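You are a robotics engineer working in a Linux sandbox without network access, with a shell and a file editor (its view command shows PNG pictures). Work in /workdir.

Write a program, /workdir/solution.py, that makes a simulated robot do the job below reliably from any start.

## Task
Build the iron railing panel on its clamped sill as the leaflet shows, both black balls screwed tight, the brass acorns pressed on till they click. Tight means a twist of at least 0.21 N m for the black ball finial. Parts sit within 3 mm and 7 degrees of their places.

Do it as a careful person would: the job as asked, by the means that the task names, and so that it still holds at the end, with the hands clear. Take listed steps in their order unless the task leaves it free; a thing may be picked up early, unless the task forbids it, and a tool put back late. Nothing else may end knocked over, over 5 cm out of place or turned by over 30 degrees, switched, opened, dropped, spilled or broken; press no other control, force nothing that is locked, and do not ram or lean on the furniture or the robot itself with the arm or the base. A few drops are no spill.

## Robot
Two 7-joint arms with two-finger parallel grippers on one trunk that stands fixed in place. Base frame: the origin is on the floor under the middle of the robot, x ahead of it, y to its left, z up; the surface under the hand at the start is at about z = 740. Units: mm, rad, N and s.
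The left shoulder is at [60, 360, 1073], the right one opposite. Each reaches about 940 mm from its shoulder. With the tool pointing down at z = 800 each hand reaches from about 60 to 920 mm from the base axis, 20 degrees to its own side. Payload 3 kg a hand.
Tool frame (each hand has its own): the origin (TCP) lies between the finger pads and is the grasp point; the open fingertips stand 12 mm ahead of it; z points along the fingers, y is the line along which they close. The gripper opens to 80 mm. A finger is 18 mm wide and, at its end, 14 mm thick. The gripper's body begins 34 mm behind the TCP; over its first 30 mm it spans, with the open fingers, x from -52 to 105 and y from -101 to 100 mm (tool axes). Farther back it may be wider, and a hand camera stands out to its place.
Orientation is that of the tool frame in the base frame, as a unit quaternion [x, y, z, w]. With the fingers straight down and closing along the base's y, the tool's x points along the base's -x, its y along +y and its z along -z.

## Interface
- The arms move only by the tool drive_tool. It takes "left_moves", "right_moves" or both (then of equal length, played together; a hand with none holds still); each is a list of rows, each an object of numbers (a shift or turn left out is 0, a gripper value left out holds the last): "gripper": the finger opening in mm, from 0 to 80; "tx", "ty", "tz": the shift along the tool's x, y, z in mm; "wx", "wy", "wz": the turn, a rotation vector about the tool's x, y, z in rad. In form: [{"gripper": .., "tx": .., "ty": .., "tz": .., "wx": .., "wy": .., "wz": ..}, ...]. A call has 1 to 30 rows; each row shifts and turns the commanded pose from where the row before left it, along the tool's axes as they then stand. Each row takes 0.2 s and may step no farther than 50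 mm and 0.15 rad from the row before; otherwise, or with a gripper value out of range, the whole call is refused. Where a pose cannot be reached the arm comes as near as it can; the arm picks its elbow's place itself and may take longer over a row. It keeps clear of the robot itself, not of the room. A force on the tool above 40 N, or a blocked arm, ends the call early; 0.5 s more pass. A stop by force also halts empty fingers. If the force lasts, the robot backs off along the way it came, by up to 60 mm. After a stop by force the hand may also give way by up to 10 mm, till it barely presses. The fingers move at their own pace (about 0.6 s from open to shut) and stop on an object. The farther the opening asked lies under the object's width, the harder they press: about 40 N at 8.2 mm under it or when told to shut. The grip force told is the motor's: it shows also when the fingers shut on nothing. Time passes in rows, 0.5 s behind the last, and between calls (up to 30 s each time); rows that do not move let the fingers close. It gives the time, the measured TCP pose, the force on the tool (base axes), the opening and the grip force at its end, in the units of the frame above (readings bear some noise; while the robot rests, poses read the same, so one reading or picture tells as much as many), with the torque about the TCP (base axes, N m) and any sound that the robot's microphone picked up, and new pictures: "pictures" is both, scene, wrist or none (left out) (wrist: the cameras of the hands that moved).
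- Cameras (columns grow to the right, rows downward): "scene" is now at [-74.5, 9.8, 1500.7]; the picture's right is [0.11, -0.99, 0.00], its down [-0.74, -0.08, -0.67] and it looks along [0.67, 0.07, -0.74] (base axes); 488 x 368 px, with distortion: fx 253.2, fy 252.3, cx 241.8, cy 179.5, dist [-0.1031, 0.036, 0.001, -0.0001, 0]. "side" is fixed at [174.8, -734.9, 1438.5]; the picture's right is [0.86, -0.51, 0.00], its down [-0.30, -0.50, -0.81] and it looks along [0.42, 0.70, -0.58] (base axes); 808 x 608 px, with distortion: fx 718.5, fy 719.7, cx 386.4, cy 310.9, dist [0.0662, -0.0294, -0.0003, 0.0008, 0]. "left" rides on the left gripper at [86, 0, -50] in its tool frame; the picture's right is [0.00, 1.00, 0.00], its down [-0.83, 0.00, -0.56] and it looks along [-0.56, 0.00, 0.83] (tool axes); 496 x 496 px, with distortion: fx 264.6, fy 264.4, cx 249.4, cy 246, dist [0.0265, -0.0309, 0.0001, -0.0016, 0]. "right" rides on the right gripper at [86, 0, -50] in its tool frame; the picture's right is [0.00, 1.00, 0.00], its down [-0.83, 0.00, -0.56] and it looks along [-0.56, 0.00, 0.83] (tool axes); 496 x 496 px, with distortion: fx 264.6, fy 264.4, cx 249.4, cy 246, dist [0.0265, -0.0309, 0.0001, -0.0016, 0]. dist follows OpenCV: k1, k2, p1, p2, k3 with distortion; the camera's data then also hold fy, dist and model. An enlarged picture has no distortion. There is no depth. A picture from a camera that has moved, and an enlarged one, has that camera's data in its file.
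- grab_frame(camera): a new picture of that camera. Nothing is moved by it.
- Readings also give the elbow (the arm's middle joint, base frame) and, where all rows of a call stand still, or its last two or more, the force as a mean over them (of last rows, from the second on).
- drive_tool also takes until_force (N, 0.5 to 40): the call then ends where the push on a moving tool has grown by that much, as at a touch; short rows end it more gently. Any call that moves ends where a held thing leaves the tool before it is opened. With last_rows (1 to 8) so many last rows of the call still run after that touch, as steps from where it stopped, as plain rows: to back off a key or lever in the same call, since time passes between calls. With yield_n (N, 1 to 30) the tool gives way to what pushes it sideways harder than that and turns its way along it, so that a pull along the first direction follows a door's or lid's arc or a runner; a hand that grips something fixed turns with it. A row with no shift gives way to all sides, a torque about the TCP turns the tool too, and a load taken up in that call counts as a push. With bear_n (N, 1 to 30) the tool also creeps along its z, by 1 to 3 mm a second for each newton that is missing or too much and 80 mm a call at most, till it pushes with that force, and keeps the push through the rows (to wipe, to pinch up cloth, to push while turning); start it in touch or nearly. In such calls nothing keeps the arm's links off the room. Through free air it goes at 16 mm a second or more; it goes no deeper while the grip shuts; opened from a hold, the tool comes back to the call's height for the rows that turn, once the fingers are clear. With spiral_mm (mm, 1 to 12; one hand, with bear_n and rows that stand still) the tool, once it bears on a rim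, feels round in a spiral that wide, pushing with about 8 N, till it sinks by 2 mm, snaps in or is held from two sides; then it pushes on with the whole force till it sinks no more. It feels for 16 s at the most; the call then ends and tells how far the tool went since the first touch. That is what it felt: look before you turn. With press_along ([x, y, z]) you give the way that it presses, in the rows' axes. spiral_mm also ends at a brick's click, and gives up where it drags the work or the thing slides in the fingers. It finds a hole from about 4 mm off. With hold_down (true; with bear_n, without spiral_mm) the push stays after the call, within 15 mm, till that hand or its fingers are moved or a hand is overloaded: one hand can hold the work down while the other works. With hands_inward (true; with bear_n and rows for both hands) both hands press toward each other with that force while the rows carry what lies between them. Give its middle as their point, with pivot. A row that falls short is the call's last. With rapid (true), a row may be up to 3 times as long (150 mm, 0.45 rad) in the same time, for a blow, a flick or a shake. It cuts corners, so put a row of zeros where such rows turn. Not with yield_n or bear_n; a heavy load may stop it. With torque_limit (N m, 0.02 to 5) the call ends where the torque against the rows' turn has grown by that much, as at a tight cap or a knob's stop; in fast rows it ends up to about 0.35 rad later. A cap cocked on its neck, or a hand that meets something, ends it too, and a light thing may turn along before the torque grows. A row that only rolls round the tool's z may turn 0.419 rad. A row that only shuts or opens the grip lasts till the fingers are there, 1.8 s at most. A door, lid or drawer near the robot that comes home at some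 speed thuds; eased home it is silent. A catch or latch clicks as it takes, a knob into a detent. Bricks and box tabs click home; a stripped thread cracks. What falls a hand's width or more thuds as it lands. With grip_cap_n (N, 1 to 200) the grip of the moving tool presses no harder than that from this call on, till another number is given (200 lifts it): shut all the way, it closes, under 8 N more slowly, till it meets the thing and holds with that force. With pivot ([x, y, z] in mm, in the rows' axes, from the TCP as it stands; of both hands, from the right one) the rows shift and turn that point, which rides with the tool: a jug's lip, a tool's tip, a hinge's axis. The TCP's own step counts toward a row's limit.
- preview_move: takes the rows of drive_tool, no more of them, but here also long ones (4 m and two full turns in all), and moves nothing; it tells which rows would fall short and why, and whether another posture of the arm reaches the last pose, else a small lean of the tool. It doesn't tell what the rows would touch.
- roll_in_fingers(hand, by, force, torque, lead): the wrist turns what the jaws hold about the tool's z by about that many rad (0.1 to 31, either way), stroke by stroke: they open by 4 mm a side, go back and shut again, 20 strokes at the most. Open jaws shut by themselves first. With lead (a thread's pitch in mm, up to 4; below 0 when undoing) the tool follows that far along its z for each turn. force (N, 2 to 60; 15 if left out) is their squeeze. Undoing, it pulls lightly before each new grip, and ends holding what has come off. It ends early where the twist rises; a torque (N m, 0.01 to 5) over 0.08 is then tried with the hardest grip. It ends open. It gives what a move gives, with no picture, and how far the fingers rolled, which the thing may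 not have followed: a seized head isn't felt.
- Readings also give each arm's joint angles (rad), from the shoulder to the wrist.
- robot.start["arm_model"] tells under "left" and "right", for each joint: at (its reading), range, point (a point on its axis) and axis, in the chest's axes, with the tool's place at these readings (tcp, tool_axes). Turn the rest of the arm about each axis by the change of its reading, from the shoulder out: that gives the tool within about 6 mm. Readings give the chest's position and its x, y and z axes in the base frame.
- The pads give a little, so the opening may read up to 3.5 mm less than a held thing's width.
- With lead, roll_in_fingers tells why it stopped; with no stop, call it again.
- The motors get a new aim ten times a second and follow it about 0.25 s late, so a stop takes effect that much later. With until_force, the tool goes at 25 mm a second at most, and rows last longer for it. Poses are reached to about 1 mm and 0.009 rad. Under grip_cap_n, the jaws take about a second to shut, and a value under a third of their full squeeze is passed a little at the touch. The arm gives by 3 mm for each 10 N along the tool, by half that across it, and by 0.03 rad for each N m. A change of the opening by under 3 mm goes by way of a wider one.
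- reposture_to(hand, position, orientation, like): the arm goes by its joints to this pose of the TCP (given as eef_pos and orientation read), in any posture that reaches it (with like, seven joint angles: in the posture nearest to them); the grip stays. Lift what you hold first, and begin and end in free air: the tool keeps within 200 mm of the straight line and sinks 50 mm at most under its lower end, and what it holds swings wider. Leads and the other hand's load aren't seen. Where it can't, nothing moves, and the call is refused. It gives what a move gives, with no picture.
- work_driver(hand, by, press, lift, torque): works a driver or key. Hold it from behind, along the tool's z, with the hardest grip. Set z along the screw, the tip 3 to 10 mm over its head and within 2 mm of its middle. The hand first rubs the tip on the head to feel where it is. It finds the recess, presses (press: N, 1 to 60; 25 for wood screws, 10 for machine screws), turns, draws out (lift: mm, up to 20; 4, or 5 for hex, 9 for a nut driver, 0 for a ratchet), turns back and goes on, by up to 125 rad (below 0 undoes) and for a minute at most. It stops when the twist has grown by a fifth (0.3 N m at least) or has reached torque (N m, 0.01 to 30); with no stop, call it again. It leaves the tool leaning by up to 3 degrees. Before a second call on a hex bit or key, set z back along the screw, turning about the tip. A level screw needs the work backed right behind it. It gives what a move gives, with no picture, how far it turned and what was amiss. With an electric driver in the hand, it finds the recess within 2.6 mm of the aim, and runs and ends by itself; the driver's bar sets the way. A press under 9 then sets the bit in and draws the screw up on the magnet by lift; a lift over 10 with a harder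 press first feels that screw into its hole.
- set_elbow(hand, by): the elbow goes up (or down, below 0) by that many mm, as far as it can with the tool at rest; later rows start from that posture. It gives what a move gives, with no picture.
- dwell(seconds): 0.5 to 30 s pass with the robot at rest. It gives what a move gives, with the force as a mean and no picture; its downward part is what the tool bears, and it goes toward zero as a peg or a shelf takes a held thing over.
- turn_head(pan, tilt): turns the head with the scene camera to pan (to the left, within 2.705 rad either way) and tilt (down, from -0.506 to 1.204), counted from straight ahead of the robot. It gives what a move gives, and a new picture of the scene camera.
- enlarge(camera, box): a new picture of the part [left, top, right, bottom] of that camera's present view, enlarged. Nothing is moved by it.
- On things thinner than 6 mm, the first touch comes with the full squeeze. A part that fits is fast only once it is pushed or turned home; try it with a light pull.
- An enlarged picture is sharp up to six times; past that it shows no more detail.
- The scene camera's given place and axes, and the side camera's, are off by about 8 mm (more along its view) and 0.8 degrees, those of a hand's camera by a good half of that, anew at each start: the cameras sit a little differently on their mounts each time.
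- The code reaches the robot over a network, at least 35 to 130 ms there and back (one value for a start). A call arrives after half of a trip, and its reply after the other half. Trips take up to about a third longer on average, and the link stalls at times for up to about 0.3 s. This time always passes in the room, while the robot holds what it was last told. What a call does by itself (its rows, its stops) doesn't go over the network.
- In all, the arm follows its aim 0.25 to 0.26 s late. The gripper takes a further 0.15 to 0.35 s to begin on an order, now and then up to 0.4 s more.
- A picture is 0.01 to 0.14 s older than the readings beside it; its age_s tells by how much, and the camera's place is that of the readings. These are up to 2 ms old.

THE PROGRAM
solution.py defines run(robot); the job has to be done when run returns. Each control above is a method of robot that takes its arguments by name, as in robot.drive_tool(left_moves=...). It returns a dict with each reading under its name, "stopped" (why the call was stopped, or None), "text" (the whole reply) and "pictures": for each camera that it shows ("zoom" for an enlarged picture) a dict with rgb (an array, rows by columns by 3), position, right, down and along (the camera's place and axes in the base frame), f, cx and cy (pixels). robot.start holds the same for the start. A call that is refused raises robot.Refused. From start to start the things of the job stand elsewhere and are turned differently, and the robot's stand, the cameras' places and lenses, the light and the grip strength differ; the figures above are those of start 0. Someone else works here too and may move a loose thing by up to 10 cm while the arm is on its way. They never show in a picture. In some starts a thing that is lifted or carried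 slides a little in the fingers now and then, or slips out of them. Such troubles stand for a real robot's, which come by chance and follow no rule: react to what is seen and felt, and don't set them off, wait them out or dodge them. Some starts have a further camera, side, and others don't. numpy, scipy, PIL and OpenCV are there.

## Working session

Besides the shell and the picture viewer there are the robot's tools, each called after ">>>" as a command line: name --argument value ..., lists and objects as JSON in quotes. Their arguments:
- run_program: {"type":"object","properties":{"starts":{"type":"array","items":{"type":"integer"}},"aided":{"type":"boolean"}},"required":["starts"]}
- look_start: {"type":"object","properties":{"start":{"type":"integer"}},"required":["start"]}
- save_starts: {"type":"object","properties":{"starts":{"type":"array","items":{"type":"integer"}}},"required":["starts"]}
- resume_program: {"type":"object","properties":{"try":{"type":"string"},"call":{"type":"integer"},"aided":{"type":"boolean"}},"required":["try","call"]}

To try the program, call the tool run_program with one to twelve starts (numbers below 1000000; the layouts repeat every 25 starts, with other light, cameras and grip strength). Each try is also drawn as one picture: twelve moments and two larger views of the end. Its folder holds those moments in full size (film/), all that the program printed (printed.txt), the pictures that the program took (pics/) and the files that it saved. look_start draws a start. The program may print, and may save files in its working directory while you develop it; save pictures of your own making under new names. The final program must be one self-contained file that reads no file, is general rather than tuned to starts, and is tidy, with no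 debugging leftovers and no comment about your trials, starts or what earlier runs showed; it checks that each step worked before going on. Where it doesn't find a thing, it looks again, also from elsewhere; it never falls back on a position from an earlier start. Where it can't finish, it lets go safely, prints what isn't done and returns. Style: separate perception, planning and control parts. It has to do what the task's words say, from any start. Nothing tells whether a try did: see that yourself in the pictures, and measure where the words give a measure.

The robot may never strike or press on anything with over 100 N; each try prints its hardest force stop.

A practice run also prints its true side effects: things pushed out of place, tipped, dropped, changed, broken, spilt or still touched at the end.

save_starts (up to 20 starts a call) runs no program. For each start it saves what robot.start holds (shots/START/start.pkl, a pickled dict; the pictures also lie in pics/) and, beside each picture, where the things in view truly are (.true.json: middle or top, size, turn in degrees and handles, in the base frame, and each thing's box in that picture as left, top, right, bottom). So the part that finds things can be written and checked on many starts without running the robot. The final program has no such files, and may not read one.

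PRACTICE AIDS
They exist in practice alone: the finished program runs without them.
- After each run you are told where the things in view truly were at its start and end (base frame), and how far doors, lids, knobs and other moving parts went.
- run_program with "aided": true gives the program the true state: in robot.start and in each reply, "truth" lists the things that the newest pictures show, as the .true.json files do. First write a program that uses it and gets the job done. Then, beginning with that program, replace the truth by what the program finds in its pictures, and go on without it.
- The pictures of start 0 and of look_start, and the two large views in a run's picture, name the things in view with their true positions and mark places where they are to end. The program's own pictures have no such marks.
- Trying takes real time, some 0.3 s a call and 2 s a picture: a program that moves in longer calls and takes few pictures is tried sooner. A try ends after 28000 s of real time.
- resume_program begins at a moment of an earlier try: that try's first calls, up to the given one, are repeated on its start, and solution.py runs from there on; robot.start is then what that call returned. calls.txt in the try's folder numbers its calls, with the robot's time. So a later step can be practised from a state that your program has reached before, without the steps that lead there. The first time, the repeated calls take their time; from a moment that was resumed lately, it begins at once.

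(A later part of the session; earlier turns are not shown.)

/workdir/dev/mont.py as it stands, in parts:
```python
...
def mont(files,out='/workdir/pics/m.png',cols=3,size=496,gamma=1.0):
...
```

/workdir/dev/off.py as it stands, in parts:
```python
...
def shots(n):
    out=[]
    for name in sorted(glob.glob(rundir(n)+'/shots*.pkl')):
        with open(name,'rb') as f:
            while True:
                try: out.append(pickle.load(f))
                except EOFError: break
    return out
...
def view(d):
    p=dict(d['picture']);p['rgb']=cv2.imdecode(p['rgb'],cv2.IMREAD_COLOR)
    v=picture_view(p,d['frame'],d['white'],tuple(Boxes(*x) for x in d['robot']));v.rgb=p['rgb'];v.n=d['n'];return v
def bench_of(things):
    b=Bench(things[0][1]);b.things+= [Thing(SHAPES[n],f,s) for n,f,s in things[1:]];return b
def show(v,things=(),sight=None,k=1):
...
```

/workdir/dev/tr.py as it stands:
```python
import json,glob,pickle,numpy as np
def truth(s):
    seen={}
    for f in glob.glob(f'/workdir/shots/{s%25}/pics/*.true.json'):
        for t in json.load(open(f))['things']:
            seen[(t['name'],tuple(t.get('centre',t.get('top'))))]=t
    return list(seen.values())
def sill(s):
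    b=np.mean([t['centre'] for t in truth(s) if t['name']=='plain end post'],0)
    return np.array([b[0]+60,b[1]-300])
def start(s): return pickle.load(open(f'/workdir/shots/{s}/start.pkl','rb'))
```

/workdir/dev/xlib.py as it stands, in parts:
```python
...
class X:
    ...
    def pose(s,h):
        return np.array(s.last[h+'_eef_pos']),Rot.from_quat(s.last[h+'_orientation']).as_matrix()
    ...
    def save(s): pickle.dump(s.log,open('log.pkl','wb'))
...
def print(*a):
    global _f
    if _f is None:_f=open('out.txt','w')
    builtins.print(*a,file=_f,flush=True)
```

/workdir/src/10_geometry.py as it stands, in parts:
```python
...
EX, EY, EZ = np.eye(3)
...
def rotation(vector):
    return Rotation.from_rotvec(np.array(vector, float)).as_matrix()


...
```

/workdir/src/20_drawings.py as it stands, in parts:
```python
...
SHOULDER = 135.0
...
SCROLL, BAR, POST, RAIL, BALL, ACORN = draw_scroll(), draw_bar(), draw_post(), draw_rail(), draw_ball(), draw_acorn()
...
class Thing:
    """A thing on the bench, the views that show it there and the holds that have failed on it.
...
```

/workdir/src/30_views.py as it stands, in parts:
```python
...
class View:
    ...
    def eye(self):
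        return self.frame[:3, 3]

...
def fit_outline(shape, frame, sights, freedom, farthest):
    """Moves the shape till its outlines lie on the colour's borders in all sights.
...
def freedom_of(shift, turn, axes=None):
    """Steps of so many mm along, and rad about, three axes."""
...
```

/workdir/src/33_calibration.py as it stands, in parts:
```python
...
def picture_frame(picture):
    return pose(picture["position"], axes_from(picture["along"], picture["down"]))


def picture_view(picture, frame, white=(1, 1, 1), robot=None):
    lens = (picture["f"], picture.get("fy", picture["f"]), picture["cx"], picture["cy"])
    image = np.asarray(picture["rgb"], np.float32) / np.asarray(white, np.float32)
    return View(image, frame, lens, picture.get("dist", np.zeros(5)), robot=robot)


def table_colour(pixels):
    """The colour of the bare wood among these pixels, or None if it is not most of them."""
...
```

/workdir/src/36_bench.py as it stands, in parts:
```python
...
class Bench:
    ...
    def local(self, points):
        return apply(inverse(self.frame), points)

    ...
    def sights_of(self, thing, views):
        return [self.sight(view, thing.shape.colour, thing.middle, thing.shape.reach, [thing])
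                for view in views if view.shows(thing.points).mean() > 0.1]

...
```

```bash
cd /workdir; sed -n '508,519p;531,539p' runs/026_start52/trace.txt | cut -c1-330; grep -h -B3 "leaves\|left the\|slipped\|no longer hold" runs/02[16]_*/trace.txt | grep -h "stopped" | cut -c1-330 | head -20
```

```text
508 994/2.6 849.0 reposture_to {'hand': 'left'} [[455.2, 274.9, 955.1], [0.1, 0.4, -0.3], 80.2, 0.1]
509 995/0.6 850.1 dwell {'seconds': 0.5} []
510 997/1.7 None enlarge {'camera': 'left', 'box': [93, 65, 394, 366]} ['1.65 times; it has an f, cx and cy of its own']
511 998/0.7 851.7 drive_tool {'left_moves': [{'gripper': 30.0}]} [[455.2, 274.9, 955.1], [0.1, 0.1, 1.2], 29.7, 0.1]
512 998/0.5 852.5 drive_tool {'left_moves': [{'tx': -0.012, 'ty': -0.21}]} [[455.2, 274.9, 955.1], [0.1, 0.1, -0.1], 29.7, 0.0]
513 1000/1.6 855.5 drive_tool {'left_moves': 12, 'until_force': 5.0} [[455.4, 274.9, 895.0], [0.3, -0.4, 0.0], 29.7, 0.2]
514 1001/0.9 856.6 drive_tool {'left_moves': [{'gripper': 0.0}]} [[455.3, 274.9, 895.2], [-0.6, -0.6, 0.3], 15.8, 38.5]
515 1002/1.6 858.2 drive_tool {'left_moves': 5} [[455.0, 274.8, 955.4], [1.0, 0.4, -2.7], 7.2, 37.9]
516 1007/3.3 861.7 reposture_to {'hand': 'left'} [[699.5, 420.3, 948.9], [-0.5, 1.0, -3.9], 7.2, 38.3]
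517 1011/3.8 865.1 drive_tool {'left_moves': 22, 'until_force': 3.0} ["stopped in row 14 (left hand): the force on the tool changed by as much as was asked; the commanded pose now lies on the row's line, as far along as the tool got", [699.4, 420.2, 914.9], [0.7, -0.1, -2.7], 7.2, 38.2]
518 1012/1.0 866.3 drive_tool {'left_moves': [{'gripper': 30.0}]} [[699.4, 420.2, 915.0], [0.5, -0.5, 0.1], 30.5, 0.0]
519 1013/0.9 867.5 drive_tool {'left_moves': 3} [[699.2, 419.6, 949.4], [0.2, 0.7, 0.3], 30.5, 0.1]
531 1028/1.0 883.5 drive_tool {'left_moves': [{'gripper': 30.0}]} [[454.0, 334.9, 954.7], [-0.7, -0.2, -0.1], 29.6, 0.0]
532 1029/0.6 884.3 drive_tool {'left_moves': [{'tx': 0.031, 'ty': 0.058}]} [[454.0, 334.9, 954.8], [-0.3, 0.6, -0.2], 29.6, 0.0]
533 1031/2.1 887.3 drive_tool {'left_moves': 12, 'until_force': 5.0} [[455.0, 334.6, 894.9], [0.9, 0.7, 0.6], 29.6, 0.0]
534 1033/1.5 888.5 drive_tool {'left_moves': [{'gripper': 0.0}]} [[454.8, 334.7, 894.8], [0.5, -0.8, 0.7], 15.8, 37.8]
535 1035/2.1 890.1 drive_tool {'left_moves': 5} [[454.6, 334.8, 954.9], [-0.8, -0.1, -3.7], 15.8, 37.7]
536 1039/3.5 892.6 reposture_to {'hand': 'right'} [[468.0, -229.8, 1146.5], [-0.3, -0.4, 0.5], 79.5, 0.0]
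537 1041/2.8 894.7 reposture_to {'hand': 'right'} [[330.5, -345.1, 1130.1], [-0.3, 0.4, 0.2], 79.5, 0.1]
538 1045/3.6 897.5 reposture_to {'hand': 'left'} ['heard: thud', 'stopped (left hand): the held thing left the tool; the commanded pose is now the measured one', [541.0, -123.7, 1067.2], [-0.8, -1.7, 0.4], 0.1, 29.5]
539 1048/2.9 900.7 reposture_to {'hand': 'left'} [[329.4, 344.6, 1130.0], [-0.6, -0.6, 0.1], 0.1, 29.8]
192 560/1.8 351.9 reposture_to {'hand': 'right'} ['stopped (right hand): the held thing left the tool; the commanded pose is now the measured one', [775.5, -374.1, 933.0], [-1.0, 0.5, 0.8], 0.1, 21.3]
253 691/1.0 449.3 reposture_to {'hand': 'left'} ['stopped (left hand): the held thing left the tool; the commanded pose is now the measured one', [748.5, 385.2, 991.5], [-0.1, 0.7, -0.4], 0.0, 21.0]
190 566/5.1 331.9 reposture_to {'hand': 'right'} ['stopped (right hand): the held thing left the tool; the commanded pose is now the measured one', [514.6, -116.1, 851.5], [0.0, -0.8, -0.1], 0.1, 23.2]
190 542/3.6 319.9 reposture_to {'hand': 'right'} ['heard: thud', 'stopped (right hand): the held thing left the tool; the commanded pose is now the measured one', [638.1, -361.1, 870.0], [0.1, 0.8, 0.5], 0.0, 32.7]
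186 408/1.7 315.9 reposture_to {'hand': 'right'} ['stopped (right hand): the held thing left the tool; the commanded pose is now the measured one', [708.6, -380.0, 943.9], [0.4, -0.1, 0.4], 0.1, 29.5]
214 454/1.8 359.6 reposture_to {'hand': 'right'} ['heard: thud', 'stopped (right hand): the held thing left the tool; the commanded pose is now the measured one', [649.3, -190.5, 917.4], [-0.6, 1.8, 1.1], 0.0, 29.3]
538 1045/3.6 897.5 reposture_to {'hand': 'left'} ['heard: thud', 'stopped (left hand): the held thing left the tool; the commanded pose is now the measured one', [541.0, -123.7, 1067.2], [-0.8, -1.7, 0.4], 0.1, 29.5]
503 1101/1.0 881.6 drive_tool {'right_moves': 4} ['stopped in row 4 (right hand): the held thing left the tool; the commanded pose is now the measured one', [319.1, 62.6, 785.7], [-1.1, 0.5, -0.4], 0.3, 18.0]
533 1156/1.2 931.1 drive_tool {'left_moves': 5} ['stopped in row 4 (left hand): the held thing left the tool; the commanded pose is now the measured one', [331.0, 63.1, 784.5], [-0.3, 0.4, 0.3], 0.0, 17.5]
566 1214/1.3 984.0 drive_tool {'right_moves': 4} ['stopped in row 3 (right hand): the held thing left the tool; the commanded pose is now the measured one', [339.8, 103.6, 784.6], [0.0, 0.4, -0.2], 0.0, 18.1]
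259 608/3.0 448.5 reposture_to {'hand': 'right'} ['heard: thud', 'stopped (right hand): the held thing left the tool; the commanded pose is now the measured one', [606.7, 132.9, 934.3], [0.1, 0.4, 0.3], 0.1, 28.6]
813 2072/2.3 1666.4 drive_tool {'right_moves': 5} ['stopped in row 5 (right hand): the held thing left the tool; the commanded pose is now the measured one', [757.1, -246.6, 825.1], [-0.7, -0.7, -0.3], 0.3, 25.4]
321 763/2.9 589.2 reposture_to {'hand': 'right'} ['stopped (right hand): the held thing left the tool; the commanded pose is now the measured one', [809.1, -329.2, 803.1], [0.4, 0.1, 0.8], 0.0, 24.2]
```

View /workdir/runs/026_start52/film.png

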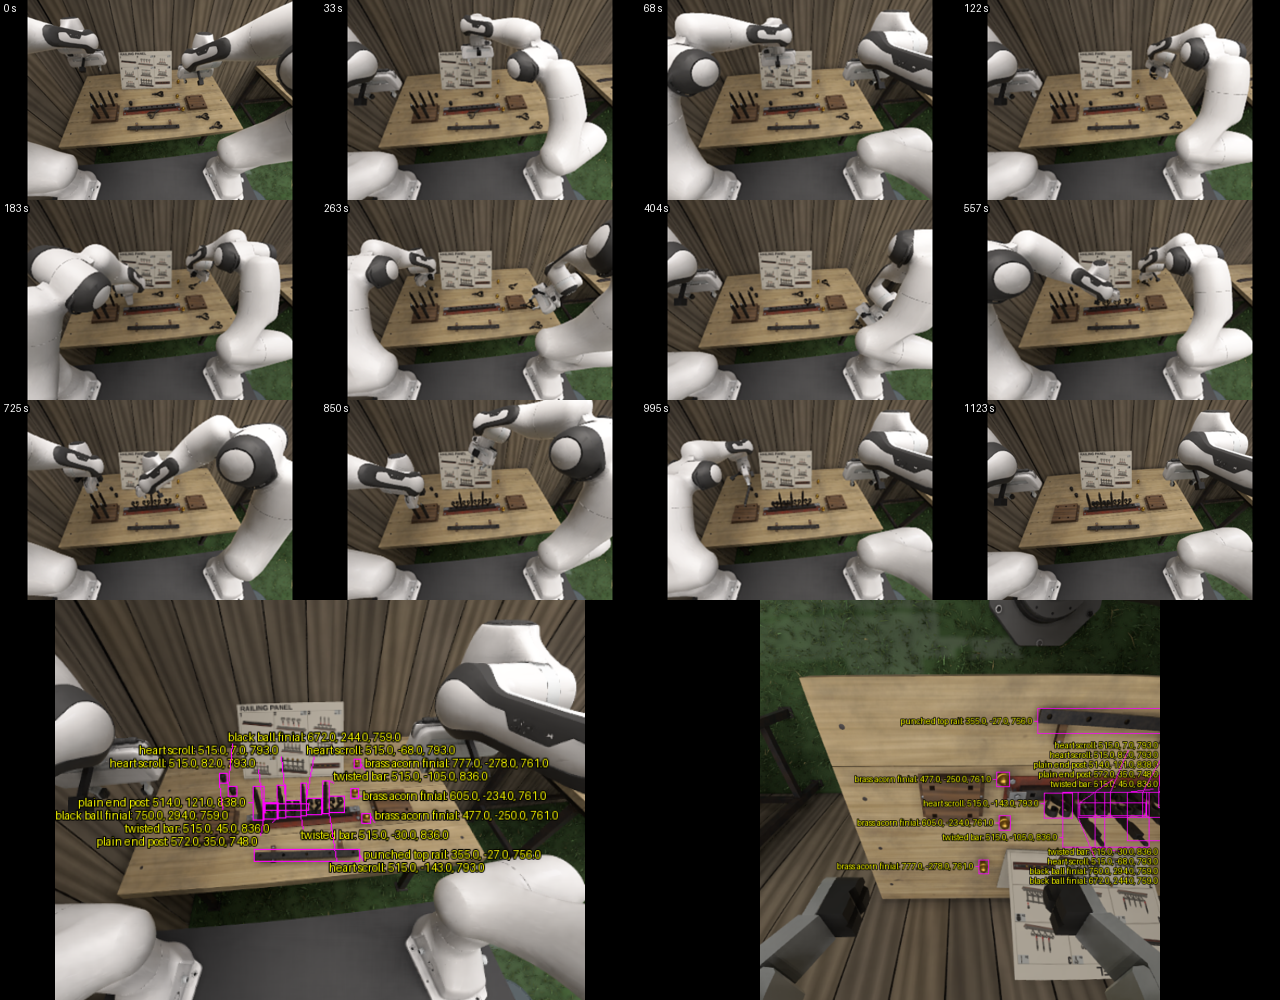

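>>> save_starts --starts '[69,500,501,502,503,504,505,506,507,508,509,510,511,512,513,514,515,516,517,518]'

```text
shots/69: start.pkl, pics/000_scene.true.json, pics/000_right.true.json, pics/000_left.true.json, pics/000_side.true.json
shots/500: start.pkl, pics/000_scene.true.json, pics/000_right.true.json, pics/000_left.true.json, pics/000_side.true.json
shots/501: start.pkl, pics/000_scene.true.json, pics/000_right.true.json, pics/000_left.true.json, pics/000_side.true.json
shots/502: start.pkl, pics/000_scene.true.json, pics/000_right.true.json, pics/000_left.true.json, pics/000_side.true.json
shots/503: start.pkl, pics/000_scene.true.json, pics/000_right.true.json, pics/000_left.true.json, pics/000_side.true.json
shots/504: start.pkl, pics/000_scene.true.json, pics/000_right.true.json, pics/000_left.true.json, pics/000_side.true.json
shots/505: start.pkl, pics/000_scene.true.json, pics/000_right.true.json, pics/000_left.true.json, pics/000_side.true.json
shots/506: start.pkl, pics/000_scene.true.json, pics/000_right.true.json, pics/000_left.true.json, pics/000_side.true.json
shots/507: start.pkl, pics/000_scene.true.json, pics/000_right.true.json, pics/000_left.true.json, pics/000_side.true.json
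shots/508: start.pkl, pics/000_scene.true.json, pics/000_right.true.json, pics/000_left.true.json, pics/000_side.true.json
shots/509: start.pkl, pics/000_scene.true.json, pics/000_right.true.json, pics/000_left.true.json, pics/000_side.true.json
shots/510: start.pkl, pics/000_scene.true.json, pics/000_right.true.json, pics/000_left.true.json, pics/000_side.true.json
shots/511: start.pkl, pics/000_scene.true.json, pics/000_right.true.json, pics/000_left.true.json, pics/000_side.true.json
shots/512: start.pkl, pics/000_scene.true.json, pics/000_right.true.json, pics/000_left.true.json, pics/000_side.true.json
shots/513: start.pkl, pics/000_scene.true.json, pics/000_right.true.json, pics/000_left.true.json, pics/000_side.true.json
shots/514: start.pkl, pics/000_scene.true.json, pics/000_right.true.json, pics/000_left.true.json, pics/000_side.true.json
shots/515: start.pkl, pics/000_scene.true.json, pics/000_right.true.json, pics/000_left.true.json, pics/000_side.true.json
shots/516: start.pkl, pics/000_scene.true.json, pics/000_right.true.json, pics/000_left.true.json, pics/000_side.true.json
shots/517: start.pkl, pics/000_scene.true.json, pics/000_right.true.json, pics/000_left.true.json, pics/000_side.true.json
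shots/518: start.pkl, pics/000_scene.true.json, pics/000_right.true.json, pics/000_left.true.json, pics/000_side.true.json
```

```bash
cd /workdir/dev; cat mont.py; cat > t34.py <<'E'
from off import *
import os
rows=[];ims=[]
for s in sorted(int(x) for x in os.listdir('../shots')):
    try: st=tr.start(s)
    except Exception: continue
    line=str(s)
    for name in ('scene','left','right'):
        p=st['pictures'][name];v=picture_view(p,picture_frame(p))
        grid=np.stack(np.meshgrid(np.arange(4,v.width,8),np.arange(4,v.height,8)),-1).reshape(-1,2)
        rays=v.rays(grid);pts=v.eye+rays*((v.eye[2]-740)/np.maximum(-rays[:,2],1e-3))[:,None]
        bare=(np.abs(pts[:,:2]-(550,0))<(200,450)).all(1)
        px=v.image[grid[bare,1],grid[bare,0]]
        if not len(px): line+=' | none';continue
        w=table_colour(px);m=np.median(px,0)
        line+=' | %4d %s r/g %.2f g/b %.2f %s'%(len(px),m.astype(int),m[0]/m[1],m[1]/m[2],'--' if w is None else 'ok')
        if w is not None: rows.append([w[0]/w[1],w[1]/w[2],w[1]])
        if s==69: ims.append(cv2.resize(np.asarray(p['rgb']),(400,400)))
    if s>=69 or '--' in line: print(line)
rows=np.array(rows);print(np.percentile(rows,[0,2,50,98,100],axis=0))
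Image.fromarray(np.hstack(ims)).save('/tmp/a.png')
E
python3 t34.py
```

```text
import sys,glob,numpy as np
from PIL import Image, ImageDraw
def mont(files,out='/workdir/pics/m.png',cols=3,size=496,gamma=1.0):
    n=len(files);rows=(n+cols-1)//cols
    W=Image.new('RGB',(cols*size,rows*size))
    for i,f in enumerate(files):
        im=Image.open(f).convert('RGB') if isinstance(f,str) else Image.fromarray(f)
        if gamma!=1: im=Image.fromarray((255*(np.array(im)/255.)**gamma).astype('uint8'))
        k=size/max(im.size); im=im.resize((int(im.size[0]*k),int(im.size[1]*k)),Image.LANCZOS)
        ImageDraw.Draw(im).text((3,3),f.split('/')[-1] if isinstance(f,str) else str(i),fill='yellow')
        W.paste(im,((i%cols)*size,(i//cols)*size))
    W.save(out)
if __name__=='__main__':
    mont(sys.argv[4:],cols=int(sys.argv[1]),size=int(sys.argv[2]),gamma=float(sys.argv[3]))
69 |  249 [116 101  77] r/g 1.15 g/b 1.31 ok | 1633 [80 89 79] r/g 0.90 g/b 1.13 -- | 1443 [116 102  79] r/g 1.14 g/b 1.29 ok
500 |  195 [138 117  84] r/g 1.18 g/b 1.39 ok | 1459 [125 108  80] r/g 1.16 g/b 1.35 ok | 1946 [139 118  85] r/g 1.18 g/b 1.39 ok
501 |  269 [128 118  89] r/g 1.08 g/b 1.33 ok | 1895 [126 105  75] r/g 1.20 g/b 1.40 ok | 1635 [107  91  69] r/g 1.18 g/b 1.32 ok
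502 |  239 [128 112  88] r/g 1.14 g/b 1.27 ok | 1885 [96 81 65] r/g 1.19 g/b 1.25 ok | 1588 [113  97  73] r/g 1.16 g/b 1.33 ok
503 |  209 [135 116  88] r/g 1.16 g/b 1.32 ok | 1413 [132 114  83] r/g 1.16 g/b 1.37 ok | 2199 [87 77 58] r/g 1.13 g/b 1.33 ok
504 |  317 [107  94  72] r/g 1.14 g/b 1.31 ok | 1769 [100  82  59] r/g 1.22 g/b 1.39 ok | 1919 [104  89  65] r/g 1.17 g/b 1.37 ok
505 |  236 [112  94  70] r/g 1.19 g/b 1.34 ok | 1903 [110  93  68] r/g 1.18 g/b 1.37 ok | 1409 [132 104  74] r/g 1.27 g/b 1.41 ok
506 |  240 [175 153 113] r/g 1.14 g/b 1.35 ok | 1201 [162 140 104] r/g 1.16 g/b 1.35 ok | 1746 [154 133  95] r/g 1.16 g/b 1.40 ok
507 |  209 [176 142  99] r/g 1.24 g/b 1.43 ok | 1485 [141 112  79] r/g 1.26 g/b 1.42 ok | 1913 [125 104  75] r/g 1.20 g/b 1.39 ok
508 |  316 [124 105  77] r/g 1.19 g/b 1.36 ok |  426 [124 107  79] r/g 1.16 g/b 1.35 ok | 1974 [99 83 60] r/g 1.19 g/b 1.38 ok
509 |  351 [143 130 102] r/g 1.10 g/b 1.27 ok | 1265 [111  97  73] r/g 1.14 g/b 1.33 ok | 1444 [145 126  93] r/g 1.15 g/b 1.35 ok
510 |  191 [136 116  86] r/g 1.17 g/b 1.35 ok | 1556 [127  99  76] r/g 1.28 g/b 1.30 ok | 1897 [127 110  81] r/g 1.15 g/b 1.36 ok
511 |  251 [131 104  72] r/g 1.26 g/b 1.44 ok | 1126 [137 116  85] r/g 1.18 g/b 1.36 ok | 1472 [113  96  70] r/g 1.18 g/b 1.37 ok
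512 |  325 [168 146 117] r/g 1.15 g/b 1.25 ok | 1303 [147 126  97] r/g 1.17 g/b 1.30 ok | 1756 [142 123  98] r/g 1.15 g/b 1.26 ok
513 |  275 [132 115  87] r/g 1.15 g/b 1.32 ok | 1472 [128 103  75] r/g 1.24 g/b 1.37 ok | 1498 [116 100  74] r/g 1.16 g/b 1.35 ok
514 |  240 [118 100  76] r/g 1.18 g/b 1.31 ok | 1440 [101  84  65] r/g 1.20 g/b 1.29 ok | 1786 [103  90  70] r/g 1.14 g/b 1.29 ok
515 |  286 [105  88  64] r/g 1.19 g/b 1.38 ok | 1928 [96 77 55] r/g 1.25 g/b 1.40 ok | 1945 [103  86  59] r/g 1.20 g/b 1.46 ok
516 |  240 [117 100  77] r/g 1.17 g/b 1.30 ok | 1470 [111  99  76] r/g 1.12 g/b 1.30 ok | 1825 [105  93  72] r/g 1.13 g/b 1.29 ok
517 |  253 [154 135 103] r/g 1.14 g/b 1.31 ok | 1113 [139 118  89] r/g 1.18 g/b 1.33 ok | 1822 [134 118  90] r/g 1.14 g/b 1.31 ok
518 |  258 [150 129 105] r/g 1.16 g/b 1.23 ok | 1260 [121 101  77] r/g 1.20 g/b 1.31 ok | 2254 [127 108  83] r/g 1.18 g/b 1.30 ok
[[  1.07   1.23  85.  ]
 [  1.09   1.25  93.  ]
 [  1.15   1.34 121.5 ]
 [  1.22   1.44 167.04]
 [  1.26   1.46 201.5 ]]
```

View /tmp/a.png

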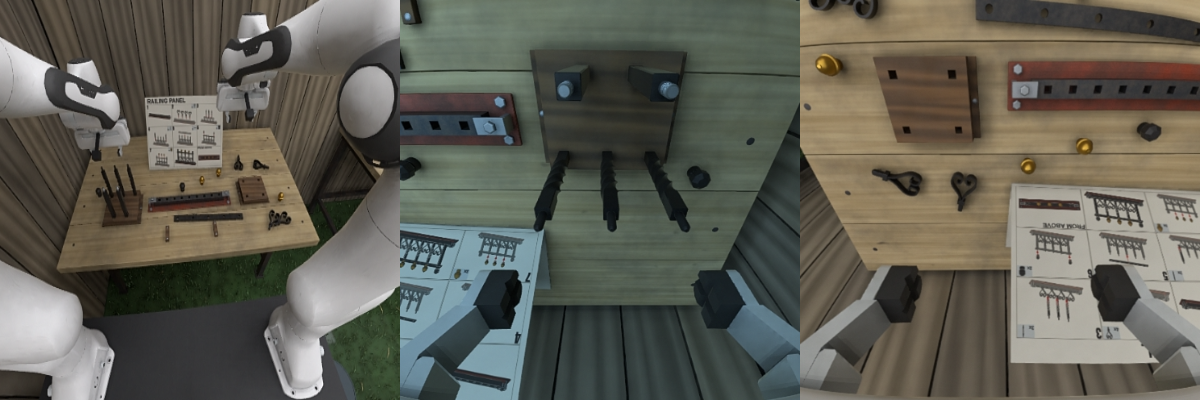

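>>> save_starts --starts '[519,520,521,522,523,524,525,526,527,528,529,530,531,532,533,534,535,536,537,538]'

```text
shots/519: start.pkl, pics/000_scene.true.json, pics/000_right.true.json, pics/000_left.true.json, pics/000_side.true.json
shots/520: start.pkl, pics/000_scene.true.json, pics/000_right.true.json, pics/000_left.true.json, pics/000_side.true.json
shots/521: start.pkl, pics/000_scene.true.json, pics/000_right.true.json, pics/000_left.true.json, pics/000_side.true.json
shots/522: start.pkl, pics/000_scene.true.json, pics/000_right.true.json, pics/000_left.true.json, pics/000_side.true.json
shots/523: start.pkl, pics/000_scene.true.json, pics/000_right.true.json, pics/000_left.true.json, pics/000_side.true.json
shots/524: start.pkl, pics/000_scene.true.json, pics/000_right.true.json, pics/000_left.true.json, pics/000_side.true.json
shots/525: start.pkl, pics/000_scene.true.json, pics/000_right.true.json, pics/000_left.true.json, pics/000_side.true.json
shots/526: start.pkl, pics/000_scene.true.json, pics/000_right.true.json, pics/000_left.true.json, pics/000_side.true.json
shots/527: start.pkl, pics/000_scene.true.json, pics/000_right.true.json, pics/000_left.true.json, pics/000_side.true.json
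shots/528: start.pkl, pics/000_scene.true.json, pics/000_right.true.json, pics/000_left.true.json, pics/000_side.true.json
shots/529: start.pkl, pics/000_scene.true.json, pics/000_right.true.json, pics/000_left.true.json, pics/000_side.true.json
shots/530: start.pkl, pics/000_scene.true.json, pics/000_right.true.json, pics/000_left.true.json, pics/000_side.true.json
shots/531: start.pkl, pics/000_scene.true.json, pics/000_right.true.json, pics/000_left.true.json, pics/000_side.true.json
shots/532: start.pkl, pics/000_scene.true.json, pics/000_right.true.json, pics/000_left.true.json, pics/000_side.true.json
shots/533: start.pkl, pics/000_scene.true.json, pics/000_right.true.json, pics/000_left.true.json, pics/000_side.true.json
shots/534: start.pkl, pics/000_scene.true.json, pics/000_right.true.json, pics/000_left.true.json, pics/000_side.true.json
shots/535: start.pkl, pics/000_scene.true.json, pics/000_right.true.json, pics/000_left.true.json, pics/000_side.true.json
shots/536: start.pkl, pics/000_scene.true.json, pics/000_right.true.json, pics/000_left.true.json, pics/000_side.true.json
shots/537: start.pkl, pics/000_scene.true.json, pics/000_right.true.json, pics/000_left.true.json, pics/000_side.true.json
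shots/538: start.pkl, pics/000_scene.true.json, pics/000_right.true.json, pics/000_left.true.json, pics/000_side.true.json
```

>>> save_starts --starts '[539,540,541,542,543,544,545,546,547,548,549,550,551,552,553,554,555,556,557,558]'

```text
shots/539: start.pkl, pics/000_scene.true.json, pics/000_right.true.json, pics/000_left.true.json, pics/000_side.true.json
shots/540: start.pkl, pics/000_scene.true.json, pics/000_right.true.json, pics/000_left.true.json, pics/000_side.true.json
shots/541: start.pkl, pics/000_scene.true.json, pics/000_right.true.json, pics/000_left.true.json, pics/000_side.true.json
shots/542: start.pkl, pics/000_scene.true.json, pics/000_right.true.json, pics/000_left.true.json, pics/000_side.true.json
shots/543: start.pkl, pics/000_scene.true.json, pics/000_right.true.json, pics/000_left.true.json, pics/000_side.true.json
shots/544: start.pkl, pics/000_scene.true.json, pics/000_right.true.json, pics/000_left.true.json, pics/000_side.true.json
shots/545: start.pkl, pics/000_scene.true.json, pics/000_right.true.json, pics/000_left.true.json, pics/000_side.true.json
shots/546: start.pkl, pics/000_scene.true.json, pics/000_right.true.json, pics/000_left.true.json, pics/000_side.true.json
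shots/547: start.pkl, pics/000_scene.true.json, pics/000_right.true.json, pics/000_left.true.json, pics/000_side.true.json
shots/548: start.pkl, pics/000_scene.true.json, pics/000_right.true.json, pics/000_left.true.json, pics/000_side.true.json
shots/549: start.pkl, pics/000_scene.true.json, pics/000_right.true.json, pics/000_left.true.json, pics/000_side.true.json
shots/550: start.pkl, pics/000_scene.true.json, pics/000_right.true.json, pics/000_left.true.json, pics/000_side.true.json
shots/551: start.pkl, pics/000_scene.true.json, pics/000_right.true.json, pics/000_left.true.json, pics/000_side.true.json
shots/552: start.pkl, pics/000_scene.true.json, pics/000_right.true.json, pics/000_left.true.json, pics/000_side.true.json
shots/553: start.pkl, pics/000_scene.true.json, pics/000_right.true.json, pics/000_left.true.json, pics/000_side.true.json
shots/554: start.pkl, pics/000_scene.true.json, pics/000_right.true.json, pics/000_left.true.json, pics/000_side.true.json
shots/555: start.pkl, pics/000_scene.true.json, pics/000_right.true.json, pics/000_left.true.json, pics/000_side.true.json
shots/556: start.pkl, pics/000_scene.true.json, pics/000_right.true.json, pics/000_left.true.json, pics/000_side.true.json
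shots/557: start.pkl, pics/000_scene.true.json, pics/000_right.true.json, pics/000_left.true.json, pics/000_side.true.json
shots/558: start.pkl, pics/000_scene.true.json, pics/000_right.true.json, pics/000_left.true.json, pics/000_side.true.json
```

>>> save_starts --starts '[559,560,561,562,563,564,565,566,567,568,569,570,571,572,573,574,575,576,577,578]'

```text
shots/559: start.pkl, pics/000_scene.true.json, pics/000_right.true.json, pics/000_left.true.json, pics/000_side.true.json
shots/560: start.pkl, pics/000_scene.true.json, pics/000_right.true.json, pics/000_left.true.json, pics/000_side.true.json
shots/561: start.pkl, pics/000_scene.true.json, pics/000_right.true.json, pics/000_left.true.json, pics/000_side.true.json
shots/562: start.pkl, pics/000_scene.true.json, pics/000_right.true.json, pics/000_left.true.json, pics/000_side.true.json
shots/563: start.pkl, pics/000_scene.true.json, pics/000_right.true.json, pics/000_left.true.json, pics/000_side.true.json
shots/564: start.pkl, pics/000_scene.true.json, pics/000_right.true.json, pics/000_left.true.json, pics/000_side.true.json
shots/565: start.pkl, pics/000_scene.true.json, pics/000_right.true.json, pics/000_left.true.json, pics/000_side.true.json
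shots/566: start.pkl, pics/000_scene.true.json, pics/000_right.true.json, pics/000_left.true.json, pics/000_side.true.json
shots/567: start.pkl, pics/000_scene.true.json, pics/000_right.true.json, pics/000_left.true.json, pics/000_side.true.json
shots/568: start.pkl, pics/000_scene.true.json, pics/000_right.true.json, pics/000_left.true.json, pics/000_side.true.json
shots/569: start.pkl, pics/000_scene.true.json, pics/000_right.true.json, pics/000_left.true.json, pics/000_side.true.json
shots/570: start.pkl, pics/000_scene.true.json, pics/000_right.true.json, pics/000_left.true.json, pics/000_side.true.json
shots/571: start.pkl, pics/000_scene.true.json, pics/000_right.true.json, pics/000_left.true.json, pics/000_side.true.json
shots/572: start.pkl, pics/000_scene.true.json, pics/000_right.true.json, pics/000_left.true.json, pics/000_side.true.json
shots/573: start.pkl, pics/000_scene.true.json, pics/000_right.true.json, pics/000_left.true.json, pics/000_side.true.json
shots/574: start.pkl, pics/000_scene.true.json, pics/000_right.true.json, pics/000_left.true.json, pics/000_side.true.json
shots/575: start.pkl, pics/000_scene.true.json, pics/000_right.true.json, pics/000_left.true.json, pics/000_side.true.json
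shots/576: start.pkl, pics/000_scene.true.json, pics/000_right.true.json, pics/000_left.true.json, pics/000_side.true.json
shots/577: start.pkl, pics/000_scene.true.json, pics/000_right.true.json, pics/000_left.true.json, pics/000_side.true.json
shots/578: start.pkl, pics/000_scene.true.json, pics/000_right.true.json, pics/000_left.true.json, pics/000_side.true.json
```

>>> save_starts --starts '[579,580,581,582,583,584,585,586,587,588,589,590,591,592,593,594,595,596,597,598]'

```text
shots/579: start.pkl, pics/000_scene.true.json, pics/000_right.true.json, pics/000_left.true.json, pics/000_side.true.json
shots/580: start.pkl, pics/000_scene.true.json, pics/000_right.true.json, pics/000_left.true.json, pics/000_side.true.json
shots/581: start.pkl, pics/000_scene.true.json, pics/000_right.true.json, pics/000_left.true.json, pics/000_side.true.json
shots/582: start.pkl, pics/000_scene.true.json, pics/000_right.true.json, pics/000_left.true.json, pics/000_side.true.json
shots/583: start.pkl, pics/000_scene.true.json, pics/000_right.true.json, pics/000_left.true.json, pics/000_side.true.json
shots/584: start.pkl, pics/000_scene.true.json, pics/000_right.true.json, pics/000_left.true.json, pics/000_side.true.json
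shots/585: start.pkl, pics/000_scene.true.json, pics/000_right.true.json, pics/000_left.true.json, pics/000_side.true.json
shots/586: start.pkl, pics/000_scene.true.json, pics/000_right.true.json, pics/000_left.true.json, pics/000_side.true.json
shots/587: start.pkl, pics/000_scene.true.json, pics/000_right.true.json, pics/000_left.true.json, pics/000_side.true.json
shots/588: start.pkl, pics/000_scene.true.json, pics/000_right.true.json, pics/000_left.true.json, pics/000_side.true.json
shots/589: start.pkl, pics/000_scene.true.json, pics/000_right.true.json, pics/000_left.true.json, pics/000_side.true.json
shots/590: start.pkl, pics/000_scene.true.json, pics/000_right.true.json, pics/000_left.true.json, pics/000_side.true.json
shots/591: start.pkl, pics/000_scene.true.json, pics/000_right.true.json, pics/000_left.true.json, pics/000_side.true.json
shots/592: start.pkl, pics/000_scene.true.json, pics/000_right.true.json, pics/000_left.true.json, pics/000_side.true.json
shots/593: start.pkl, pics/000_scene.true.json, pics/000_right.true.json, pics/000_left.true.json, pics/000_side.true.json
shots/594: start.pkl, pics/000_scene.true.json, pics/000_right.true.json, pics/000_left.true.json, pics/000_side.true.json
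shots/595: start.pkl, pics/000_scene.true.json, pics/000_right.true.json, pics/000_left.true.json, pics/000_side.true.json
shots/596: start.pkl, pics/000_scene.true.json, pics/000_right.true.json, pics/000_left.true.json, pics/000_side.true.json
shots/597: start.pkl, pics/000_scene.true.json, pics/000_right.true.json, pics/000_left.true.json, pics/000_side.true.json
shots/598: start.pkl, pics/000_scene.true.json, pics/000_right.true.json, pics/000_left.true.json, pics/000_side.true.json
```

```bash
cd /workdir/dev; cat > t35.py <<'E'
from off import *
import os
R=[]
for s in sorted(int(x) for x in os.listdir('../shots')):
    st=tr.start(s)
    for name in ('scene','left','right'):
        p=st['pictures'][name];v=picture_view(p,picture_frame(p))
        grid=np.stack(np.meshgrid(np.arange(4,v.width,4),np.arange(4,v.height,4)),-1).reshape(-1,2)
        rays=v.rays(grid);pts=v.eye+rays*((v.eye[2]-740)/np.maximum(-rays[:,2],1e-3))[:,None]
        bare=(np.abs(pts[:,:2]-(550,0))<(200,450)).all(1)
        if bare.sum()<100: continue
        m=np.median(v.image[grid[bare,1],grid[bare,0]],0)
        g=v.image[...,1];hp=cv2.filter2D(g,-1,np.array([[1,-2,1],[-2,4,-2],[1,-2,1]],np.float32))/6
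        noise=1.48*np.median(np.abs(hp))/m[1]
        gx=np.hypot(cv2.Sobel(g,-1,1,0),cv2.Sobel(g,-1,0,1));gb=cv2.GaussianBlur(g,(0,0),2);gy=np.hypot(cv2.Sobel(gb,-1,1,0),cv2.Sobel(gb,-1,0,1))
        R.append((s,name,m[1],m[0]/m[1],m[1]/m[2],noise*100,np.percentile(gx,99.5)/np.percentile(gy,99.5),np.percentile(g,0.5)/m[1],(v.image.max(-1)>253).mean()*100,p['f']))
A=np.array([r[2:] for r in R]);print(len(R));print(np.percentile(A,[0,2,10,50,90,98,100],axis=0))
for k,n in enumerate(('bright','r/g','g/b','noise','sharp','black','clip')):
    o=np.argsort(A[:,k]);print(n,[(R[i][0],R[i][1][0],round(float(A[i,k]),2)) for i in list(o[:6])],'...',[(R[i][0],R[i][1][0],round(float(A[i,k]),2)) for i in list(o[-6:])])
E
python3 t35.py
```

```text
375
[[ 65.     0.89   1.14   0.49   1.85   0.04   0.   199.7 ]
 [ 79.48   1.08   1.22   0.56   1.95   0.07   0.   206.49]
 [ 87.     1.12   1.27   0.62   2.12   0.09   0.   222.74]
 [106.     1.16   1.34   0.76   2.48   0.12   0.   264.6 ]
 [130.     1.23   1.4    0.94   2.86   0.15   1.11 264.6 ]
 [145.     1.27   1.44   1.03   3.01   0.18   2.82 272.95]
 [177.     1.36   1.48   1.31   3.25   0.2   18.58 280.2 ]]
bright [(23, 'l', 65.0), (515, 'l', 74.0), (597, 's', 75.5), (547, 'l', 77.0), (9, 'l', 77.0), (503, 'r', 78.0)] ... [(21, 'l', 146.0), (16, 'l', 147.0), (512, 's', 148.0), (550, 'l', 151.0), (506, 's', 154.0), (1, 's', 177.0)]
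r/g [(69, 'l', 0.89), (521, 's', 1.06), (22, 'l', 1.07), (559, 's', 1.08), (539, 's', 1.08), (574, 'l', 1.08)] ... [(551, 'l', 1.28), (510, 'l', 1.28), (585, 'l', 1.28), (540, 's', 1.31), (590, 'r', 1.33), (596, 'r', 1.36)]
g/b [(69, 'l', 1.14), (23, 'l', 1.14), (523, 'l', 1.19), (548, 'l', 1.19), (594, 'r', 1.19), (562, 's', 1.21)] ... [(572, 'l', 1.45), (557, 's', 1.45), (572, 's', 1.45), (590, 'r', 1.47), (572, 'r', 1.47), (596, 'r', 1.48)]
noise [(550, 'l', 0.49), (22, 'r', 0.54), (586, 'l', 0.54), (550, 'r', 0.55), (506, 'r', 0.56), (578, 'l', 0.56)] ... [(529, 's', 1.06), (505, 's', 1.07), (540, 's', 1.11), (23, 'l', 1.14), (547, 's', 1.17), (597, 's', 1.31)]
sharp [(571, 'l', 1.85), (8, 'l', 1.86), (554, 'l', 1.88), (11, 'l', 1.9), (561, 'l', 1.91), (580, 'l', 1.91)] ... [(596, 'r', 3.03), (522, 'l', 3.08), (563, 'r', 3.09), (570, 'r', 3.11), (3, 'l', 3.2), (567, 'l', 3.25)]
black [(585, 'l', 0.04), (542, 'l', 0.04), (592, 'l', 0.05), (16, 'l', 0.05), (506, 'l', 0.06), (512, 'r', 0.06)] ... [(589, 's', 0.18), (502, 's', 0.18), (597, 's', 0.19), (530, 's', 0.19), (5, 's', 0.2), (2, 's', 0.2)]
clip [(598, 'l', 0.0), (0, 'l', 0.0), (597, 'r', 0.0), (597, 'l', 0.0), (1, 'l', 0.0), (1, 'r', 0.0)] ... [(502, 's', 3.17), (576, 's', 3.22), (537, 's', 4.2), (17, 's', 4.59), (596, 's', 4.94), (1, 's', 18.58)]
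```

```bash
cd /workdir; grep -v "^  perch" runs/026_start60/out.txt | cut -c1-200 | grep -n "rail\|drag\|TROUBLE" | head -40; grep -n -B6 -A6 "bear_n" runs/026_start60/trace.txt | cut -c1-420 | sed -n 14,30p
```

```text
12:  found? rail [-103.67   30.54   10.83] 0.45 0.79
13:  found? rail [-103.46   27.38    3.2 ] 0.50 0.64
14:  found? rail [-102.15   57.64   10.24] 0.48 0.55
32:inspect rail [22, 23, 24] 0.92 0.89 [-103.39   30.43   13.84] (2.450378243773915, 0.4683910364438399)
33:transfer rail [-103.39   30.43   13.84] -> table [ 10.   500.    10.36] left width 25.65063509461097 cost 11.81 leans 0.29 0.27
34:still there rail 25 0.03 0.84 0.6
35:grip rail left short -0.0 gap 25.7 of 25.7 [1.6 1.1 0.1] lean 0.29
36:TROUBLE the rail has slipped in the left hand 107 
38:set down rail [ 10.   500.    10.36] short 13.4
40:inspect rail [26, 27, 28] 0.85 0.80 [  7.22 499.59  13.4 ] (4.1408470626387395, 0.6386742017746607)
41:drag rail [  7.22 499.59  13.4 ] [ 0.13 25.    0.  ] [ 0.7 -0.6  0.3] lean 0.00
42:  dragged [0.  0.8 0.2] [ 0.  26.4 -7.4]
43:inspect rail [29, 30, 31] 0.95 0.24 [  5.8  520.15  18.17] (7.664793946571973, 1.238893978657724)
46:drag rail [  8.85 512.91   2.94] [ 0.12 25.    0.  ] [0.6 0.1 0.4] lean 0.00
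47:  dragged [-0.1 -0.1  0.5] [1.7 7.4 0.1]
48:inspect rail [32, 33, 34] 0.95 0.93 [  9.55 519.47   4.  ] (1.2976081511910351, 0.002129703394017749)
134:transfer rail [  9.55 519.47   4.  ] -> seat [  0.    0.  167.8] left width 25 cost 0.84 leans 0.00 0.00
135:still there rail 104 0.27 0.95 0.1
136:grip rail left short 0.4 gap 25.1 of 25.0 [-0.5 -0.4  0.1] lean 0.00
137:held rail [105, 106] 0.33 0.95 slide [-0.39  0.33  0.86] turn [-0.01 -6.92 -1.8 ]
138:rail before [-0.7  0.  -4.4] [0.   0.04 0.01]
139:rail short -0.6 [-0.4  0.9 -3.5] [-0.14 -0.01 -0.03] [ 0.46  0.27 -0.57]
140:seated? rail [107, 108] 0.45 0.98 [ 0.22  0.73 -0.73] lean 0.002
--
148-148 433/0.6 287.1 dwell {'seconds': 0.5} []
149-149 434/1.1 None enlarge {'camera': 'left', 'box': [48, 44, 447, 443]} ['1.23 times; it has an f, cx and cy of its own']
150-150 475/10.4 308.0 reposture_to {'hand': 'left'} [[525.5, 532.4, 919.5], [-0.4, -0.3, 0.0], 80.0, 0.1]
151-151 477/2.3 309.6 drive_tool {'left_moves': [{'gripper': 0.0}]} [[525.5, 532.4, 919.6], [-1.1, 0.2, 0.2], 0.0, 16.6]
152-152 485/7.3 316.1 drive_tool {'left_moves': 30, 'until_force': 3.0} [[525.2, 532.6, 830.9], [0.0, -0.1, 0.4], 0.0, 17.3]
153-153 489/4.3 321.7 drive_tool {'left_moves': 26, 'until_force': 3.0} ["stopped in row 25 (left hand): the force on the tool changed by as much as was asked; the commanded pose now lies on the row's line, as far along as the tool got", [525.0, 532.6, 760.2], [0.6, 0.1, 0.4], 0.0, 17.2]
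154:154 491/2.4 323.5 drive_tool {'left_moves': 13, 'bear_n': 6.0, 'press_along': [0.0, -0.0, 1.0]} ['stops so far: 1, the hardest at 40 N', 'stopped in row 6 (left hand): the force on the tool passed its limit at 40 N (the readings are from after the stop); the commanded pose is now the measured one', [526.7, 540.0, 760.3], [-0.1, -0.1, 0.5], 1.3, 1.4]
155-155 494/2.4 326.8 drive_tool {'left_moves': 14} ['stops so far: 1, the hardest at 40 N', [525.9, 539.8, 919.9], [0.0, 0.3, -0.2], 0.0, 0.0]
156-156 496/2.0 328.4 drive_tool {'left_moves': [{'gripper': 80.0}]} ['stops so far: 1, the hardest at 40 N', [526.0, 539.9, 919.9], [-0.5, -0.2, -0.4], 79.8, 0.0]
157-157 497/1.2 329.9 reposture_to {'hand': 'left'} ['stops so far: 1, the hardest at 40 N', [513.9, 539.9, 903.7], [0.6, 0.0, -0.5], 79.8, 0.1]
158-158 498/0.9 330.9 dwell {'seconds': 0.5} ['stops so far: 1, the hardest at 40 N']
159-159 499/1.2 None enlarge {'camera': 'left', 'box': [47, 43, 447, 443]} ['1.22 times; it has an f, cx and cy of its own']
160-160 502/2.3 333.9 reposture_to {'hand': 'left'} ['stops so far: 1, the hardest at 40 N', [547.0, 553.3, 898.5], [0.2, 0.1, 0.0], 79.8, 0.0]
```

```bash
cd /workdir; grep -v "^  perch" runs/026_start59/out.txt | cut -c1-200 | grep -n "rail\|drag\|TROUBLE" | head -32;  grep -v "^  perch" runs/026_start70/out.txt | cut -c1-200 | grep -n "rail\|drag\|TROUBLE" | head -32
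```

```text
12:  found? rail [-143.43  112.52   15.27] 0.52 0.94
114:inspect rail [92, 93, 94] 0.94 0.81 [-143.7   111.66   17.99] (2.1742780337730414, 0.36011513536092093)
115:transfer rail [-143.7   111.66   17.99] -> seat [  0.    0.  167.8] right width 25 cost 2.54 leans 0.36 0.00
116:still there rail 95 0.33 0.71 1.2
117:grip rail right short -0.0 gap 25.8 of 25.0 [ 0.1  0.2 -0.2] lean 0.36
118:TROUBLE the rail has slipped in the right hand 503 
120:  found? rail [-131.29  114.27   15.23] 0.87 0.97
122:inspect rail [98, 99, 100] 0.94 0.80 [-131.62  114.17   18.1 ] (2.134419418062015, 0.36143519612974606)
123:transfer rail [-131.62  114.17   18.1 ] -> seat [  0.    0.  167.8] left width 25 cost 3.02 leans 0.36 0.00
124:still there rail 101 0.12 0.63 0.4
125:grip rail left short -0.2 gap 25.8 of 25.0 [0.8 0.5 0.6] lean 0.36
126:TROUBLE the rail has slipped in the left hand 533 
128:  found? rail [-119.88  115.36   15.25] 0.89 0.95
130:inspect rail [104, 105, 106] 0.95 0.79 [-120.28  115.47   18.17] (2.207523343089374, 0.3468308100631958)
131:transfer rail [-120.28  115.47   18.17] -> seat [  0.    0.  167.8] right width 25 cost 3.37 leans 0.35 0.00
132:still there rail 107 0.10 0.67 0.4
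133:grip rail right short 0.2 gap 26.1 of 25.0 [ 0.  -0.6  1.1] lean 0.35
134:TROUBLE the rail has slipped in the right hand 566 
136:  found? rail [-105.15  118.64    0.22] 0.95 0.60
138:inspect rail [110, 111, 112] 0.89 0.98 [-104.    117.61   11.86] (0.40377433650413563, 0.006965783567361409)
139:drag rail [-104.    117.61   11.86] [24.83  2.87  0.  ] [ 0.  -0.4  0.8] lean 0.00
140:  dragged [-0.2 -0.3  2.4] [ 23.3   3.3 -15.1]
142:inspect rail [113, 114, 115] 0.92 0.99 [-96.32 117.45   4.  ] (17.82296466516729, 0.7547725865900838)
143:TROUBLE no rail can be taken hold of 610 
145:inspect rail [116, 117, 118] 0.94 0.98 [-96.44 117.15   4.  ] (0.32559350208635063, 0.0006608334494113279)
146:TROUBLE no rail can be taken hold of 621 
148:inspect rail [119, 120, 121] 0.89 0.99 [-96.39 117.52   4.  ] (0.3761569544109224, 0.0011607624035305693)
149:TROUBLE no rail can be taken hold of 635 
151:inspect rail [122, 123, 124] 0.94 0.99 [-96.4  117.18   4.  ] (0.3443051657534864, 0.0007019510980349793)
152:TROUBLE no rail can be taken hold of 646 
154:inspect rail [125, 126, 127] 0.89 0.99 [-96.35 117.34   4.  ] (0.16769761879422362, 0.0007779039445185334)
155:TROUBLE no rail can be taken hold of 660 
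12:  found? rail [-139.96   -0.53   14.69] 0.48 0.82
119:inspect rail [96, 97, 98] 0.99 0.82 [-140.56   -0.55   17.77] (1.8522159073220483, 0.3819504541480671)
120:transfer rail [-140.56   -0.55   17.77] -> seat [  0.    0.  167.8] left width 25 cost 1.41 leans 0.38 0.00
121:still there rail 99 0.17 0.68 0.7
122:grip rail left short 1.2 gap 0.0 of 25.0 [-1.2  1.9  2.7] lean 0.38
123:TROUBLE the fingers did not close on the rail as they should 525 
125:inspect rail [100, 101, 102] 0.98 0.15 [-138.31   -0.64   27.5 ] (9.890638506194232, 1.600451596591274)
127:transfer rail [-116.47   -2.06   15.27] -> seat [  0.    0.  167.8] right width 25 cost 0.54 leans 0.00 0.00
128:still there rail 103 0.45 0.96 0.2
129:grip rail right short -1.4 gap 24.7 of 25.0 [ 0.9 -0.3  0. ] lean 0.00
130:TROUBLE the left arm was stopped: stopped (left hand): the arm was blocked; the commanded pose is now the measured one 556 
132:set down rail [-140.  -25.   16.] short 0.0
134:inspect rail [105, 106, 107] 1.00 0.70 [-139.97  -25.21   16.  ] (0.2154880124809088, 0.00046022869349217)
136:transfer rail [-139.97  -25.21   16.  ] -> seat [  0.    0.  167.8] right width 25 cost 0.45 leans 0.00 0.00
137:still there rail 108 0.19 0.96 0.4
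138:grip rail right short 0.2 gap 24.6 of 25.0 [-0.7 -0.5  0.4] lean 0.00
139:held rail [109, 110] 0.34 0.94 slide [1.2  0.47 0.32] turn [ 0.01 -3.25  3.83]
140:rail before [ 0.5  0.  -5.2] [-0.02  0.03  0.  ]
141:rail short -0.3 [ 0.1 -0.1 -3.3] [-0.01 -0.02  0.01] [ 0.44 -0.11 -0.32]
142:seated? rail [111, 112] 0.43 0.99 [ 0.57  0.57 -0.44] lean 0.001
```

```bash
cd /workdir/dev; cat > t36.py <<'E'
from off import *
S=shots((26,52));ims=[]
def flip(f): return f@pose((0,0,SHOULDER),rotation(EX*np.pi))
for ns,near,after in (([100,101],(57,65,8),102),([107,108,109],(119,427,23),110),([127,128],(0,150,94),128),([92,93],None,94),([95,96],(-60,365,94),97)):
    b=bench_of(S[after]['things']);V=[view(S[k]) for k in ns]
    if near is None: near=(-60,305,94)
    p=min((t for t in b.things if t.shape is POST),key=lambda t:np.linalg.norm(b.local(t.middle)-near))
    sights=b.sights_of(p,V)
    out=[]
    for f in (p.frame,flip(p.frame)):
        fit=fit_outline(POST,f,sights,freedom_of(3.,.05),3.);out.append(fit)
    print(ns,b.local(p.middle),['%.2f %.2f'%(o.seen,o.match) for o in out])
    for v in V[:2]: ims.append(show(v,[Thing(POST,max(out,key=lambda o:o.match).frame)]))
mont(ims[:6],'/tmp/a.png',3,420)
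E
python3 t36.py
```

```text
[100, 101] [56.96 64.96  7.78] ['1.00 0.92', '1.00 0.86']
[107, 108, 109] [118.91 426.72  23.6 ] ['0.84 0.73', '0.96 0.67']
[127, 128] [  0.  150.   94.8] ['0.57 0.97', '0.62 0.98']
[92, 93] [-59.62 305.02  94.  ] ['1.00 0.87', '1.00 0.61']
[95, 96] [-60.12 365.17  94.  ] ['0.98 0.90', '0.89 0.72']
```

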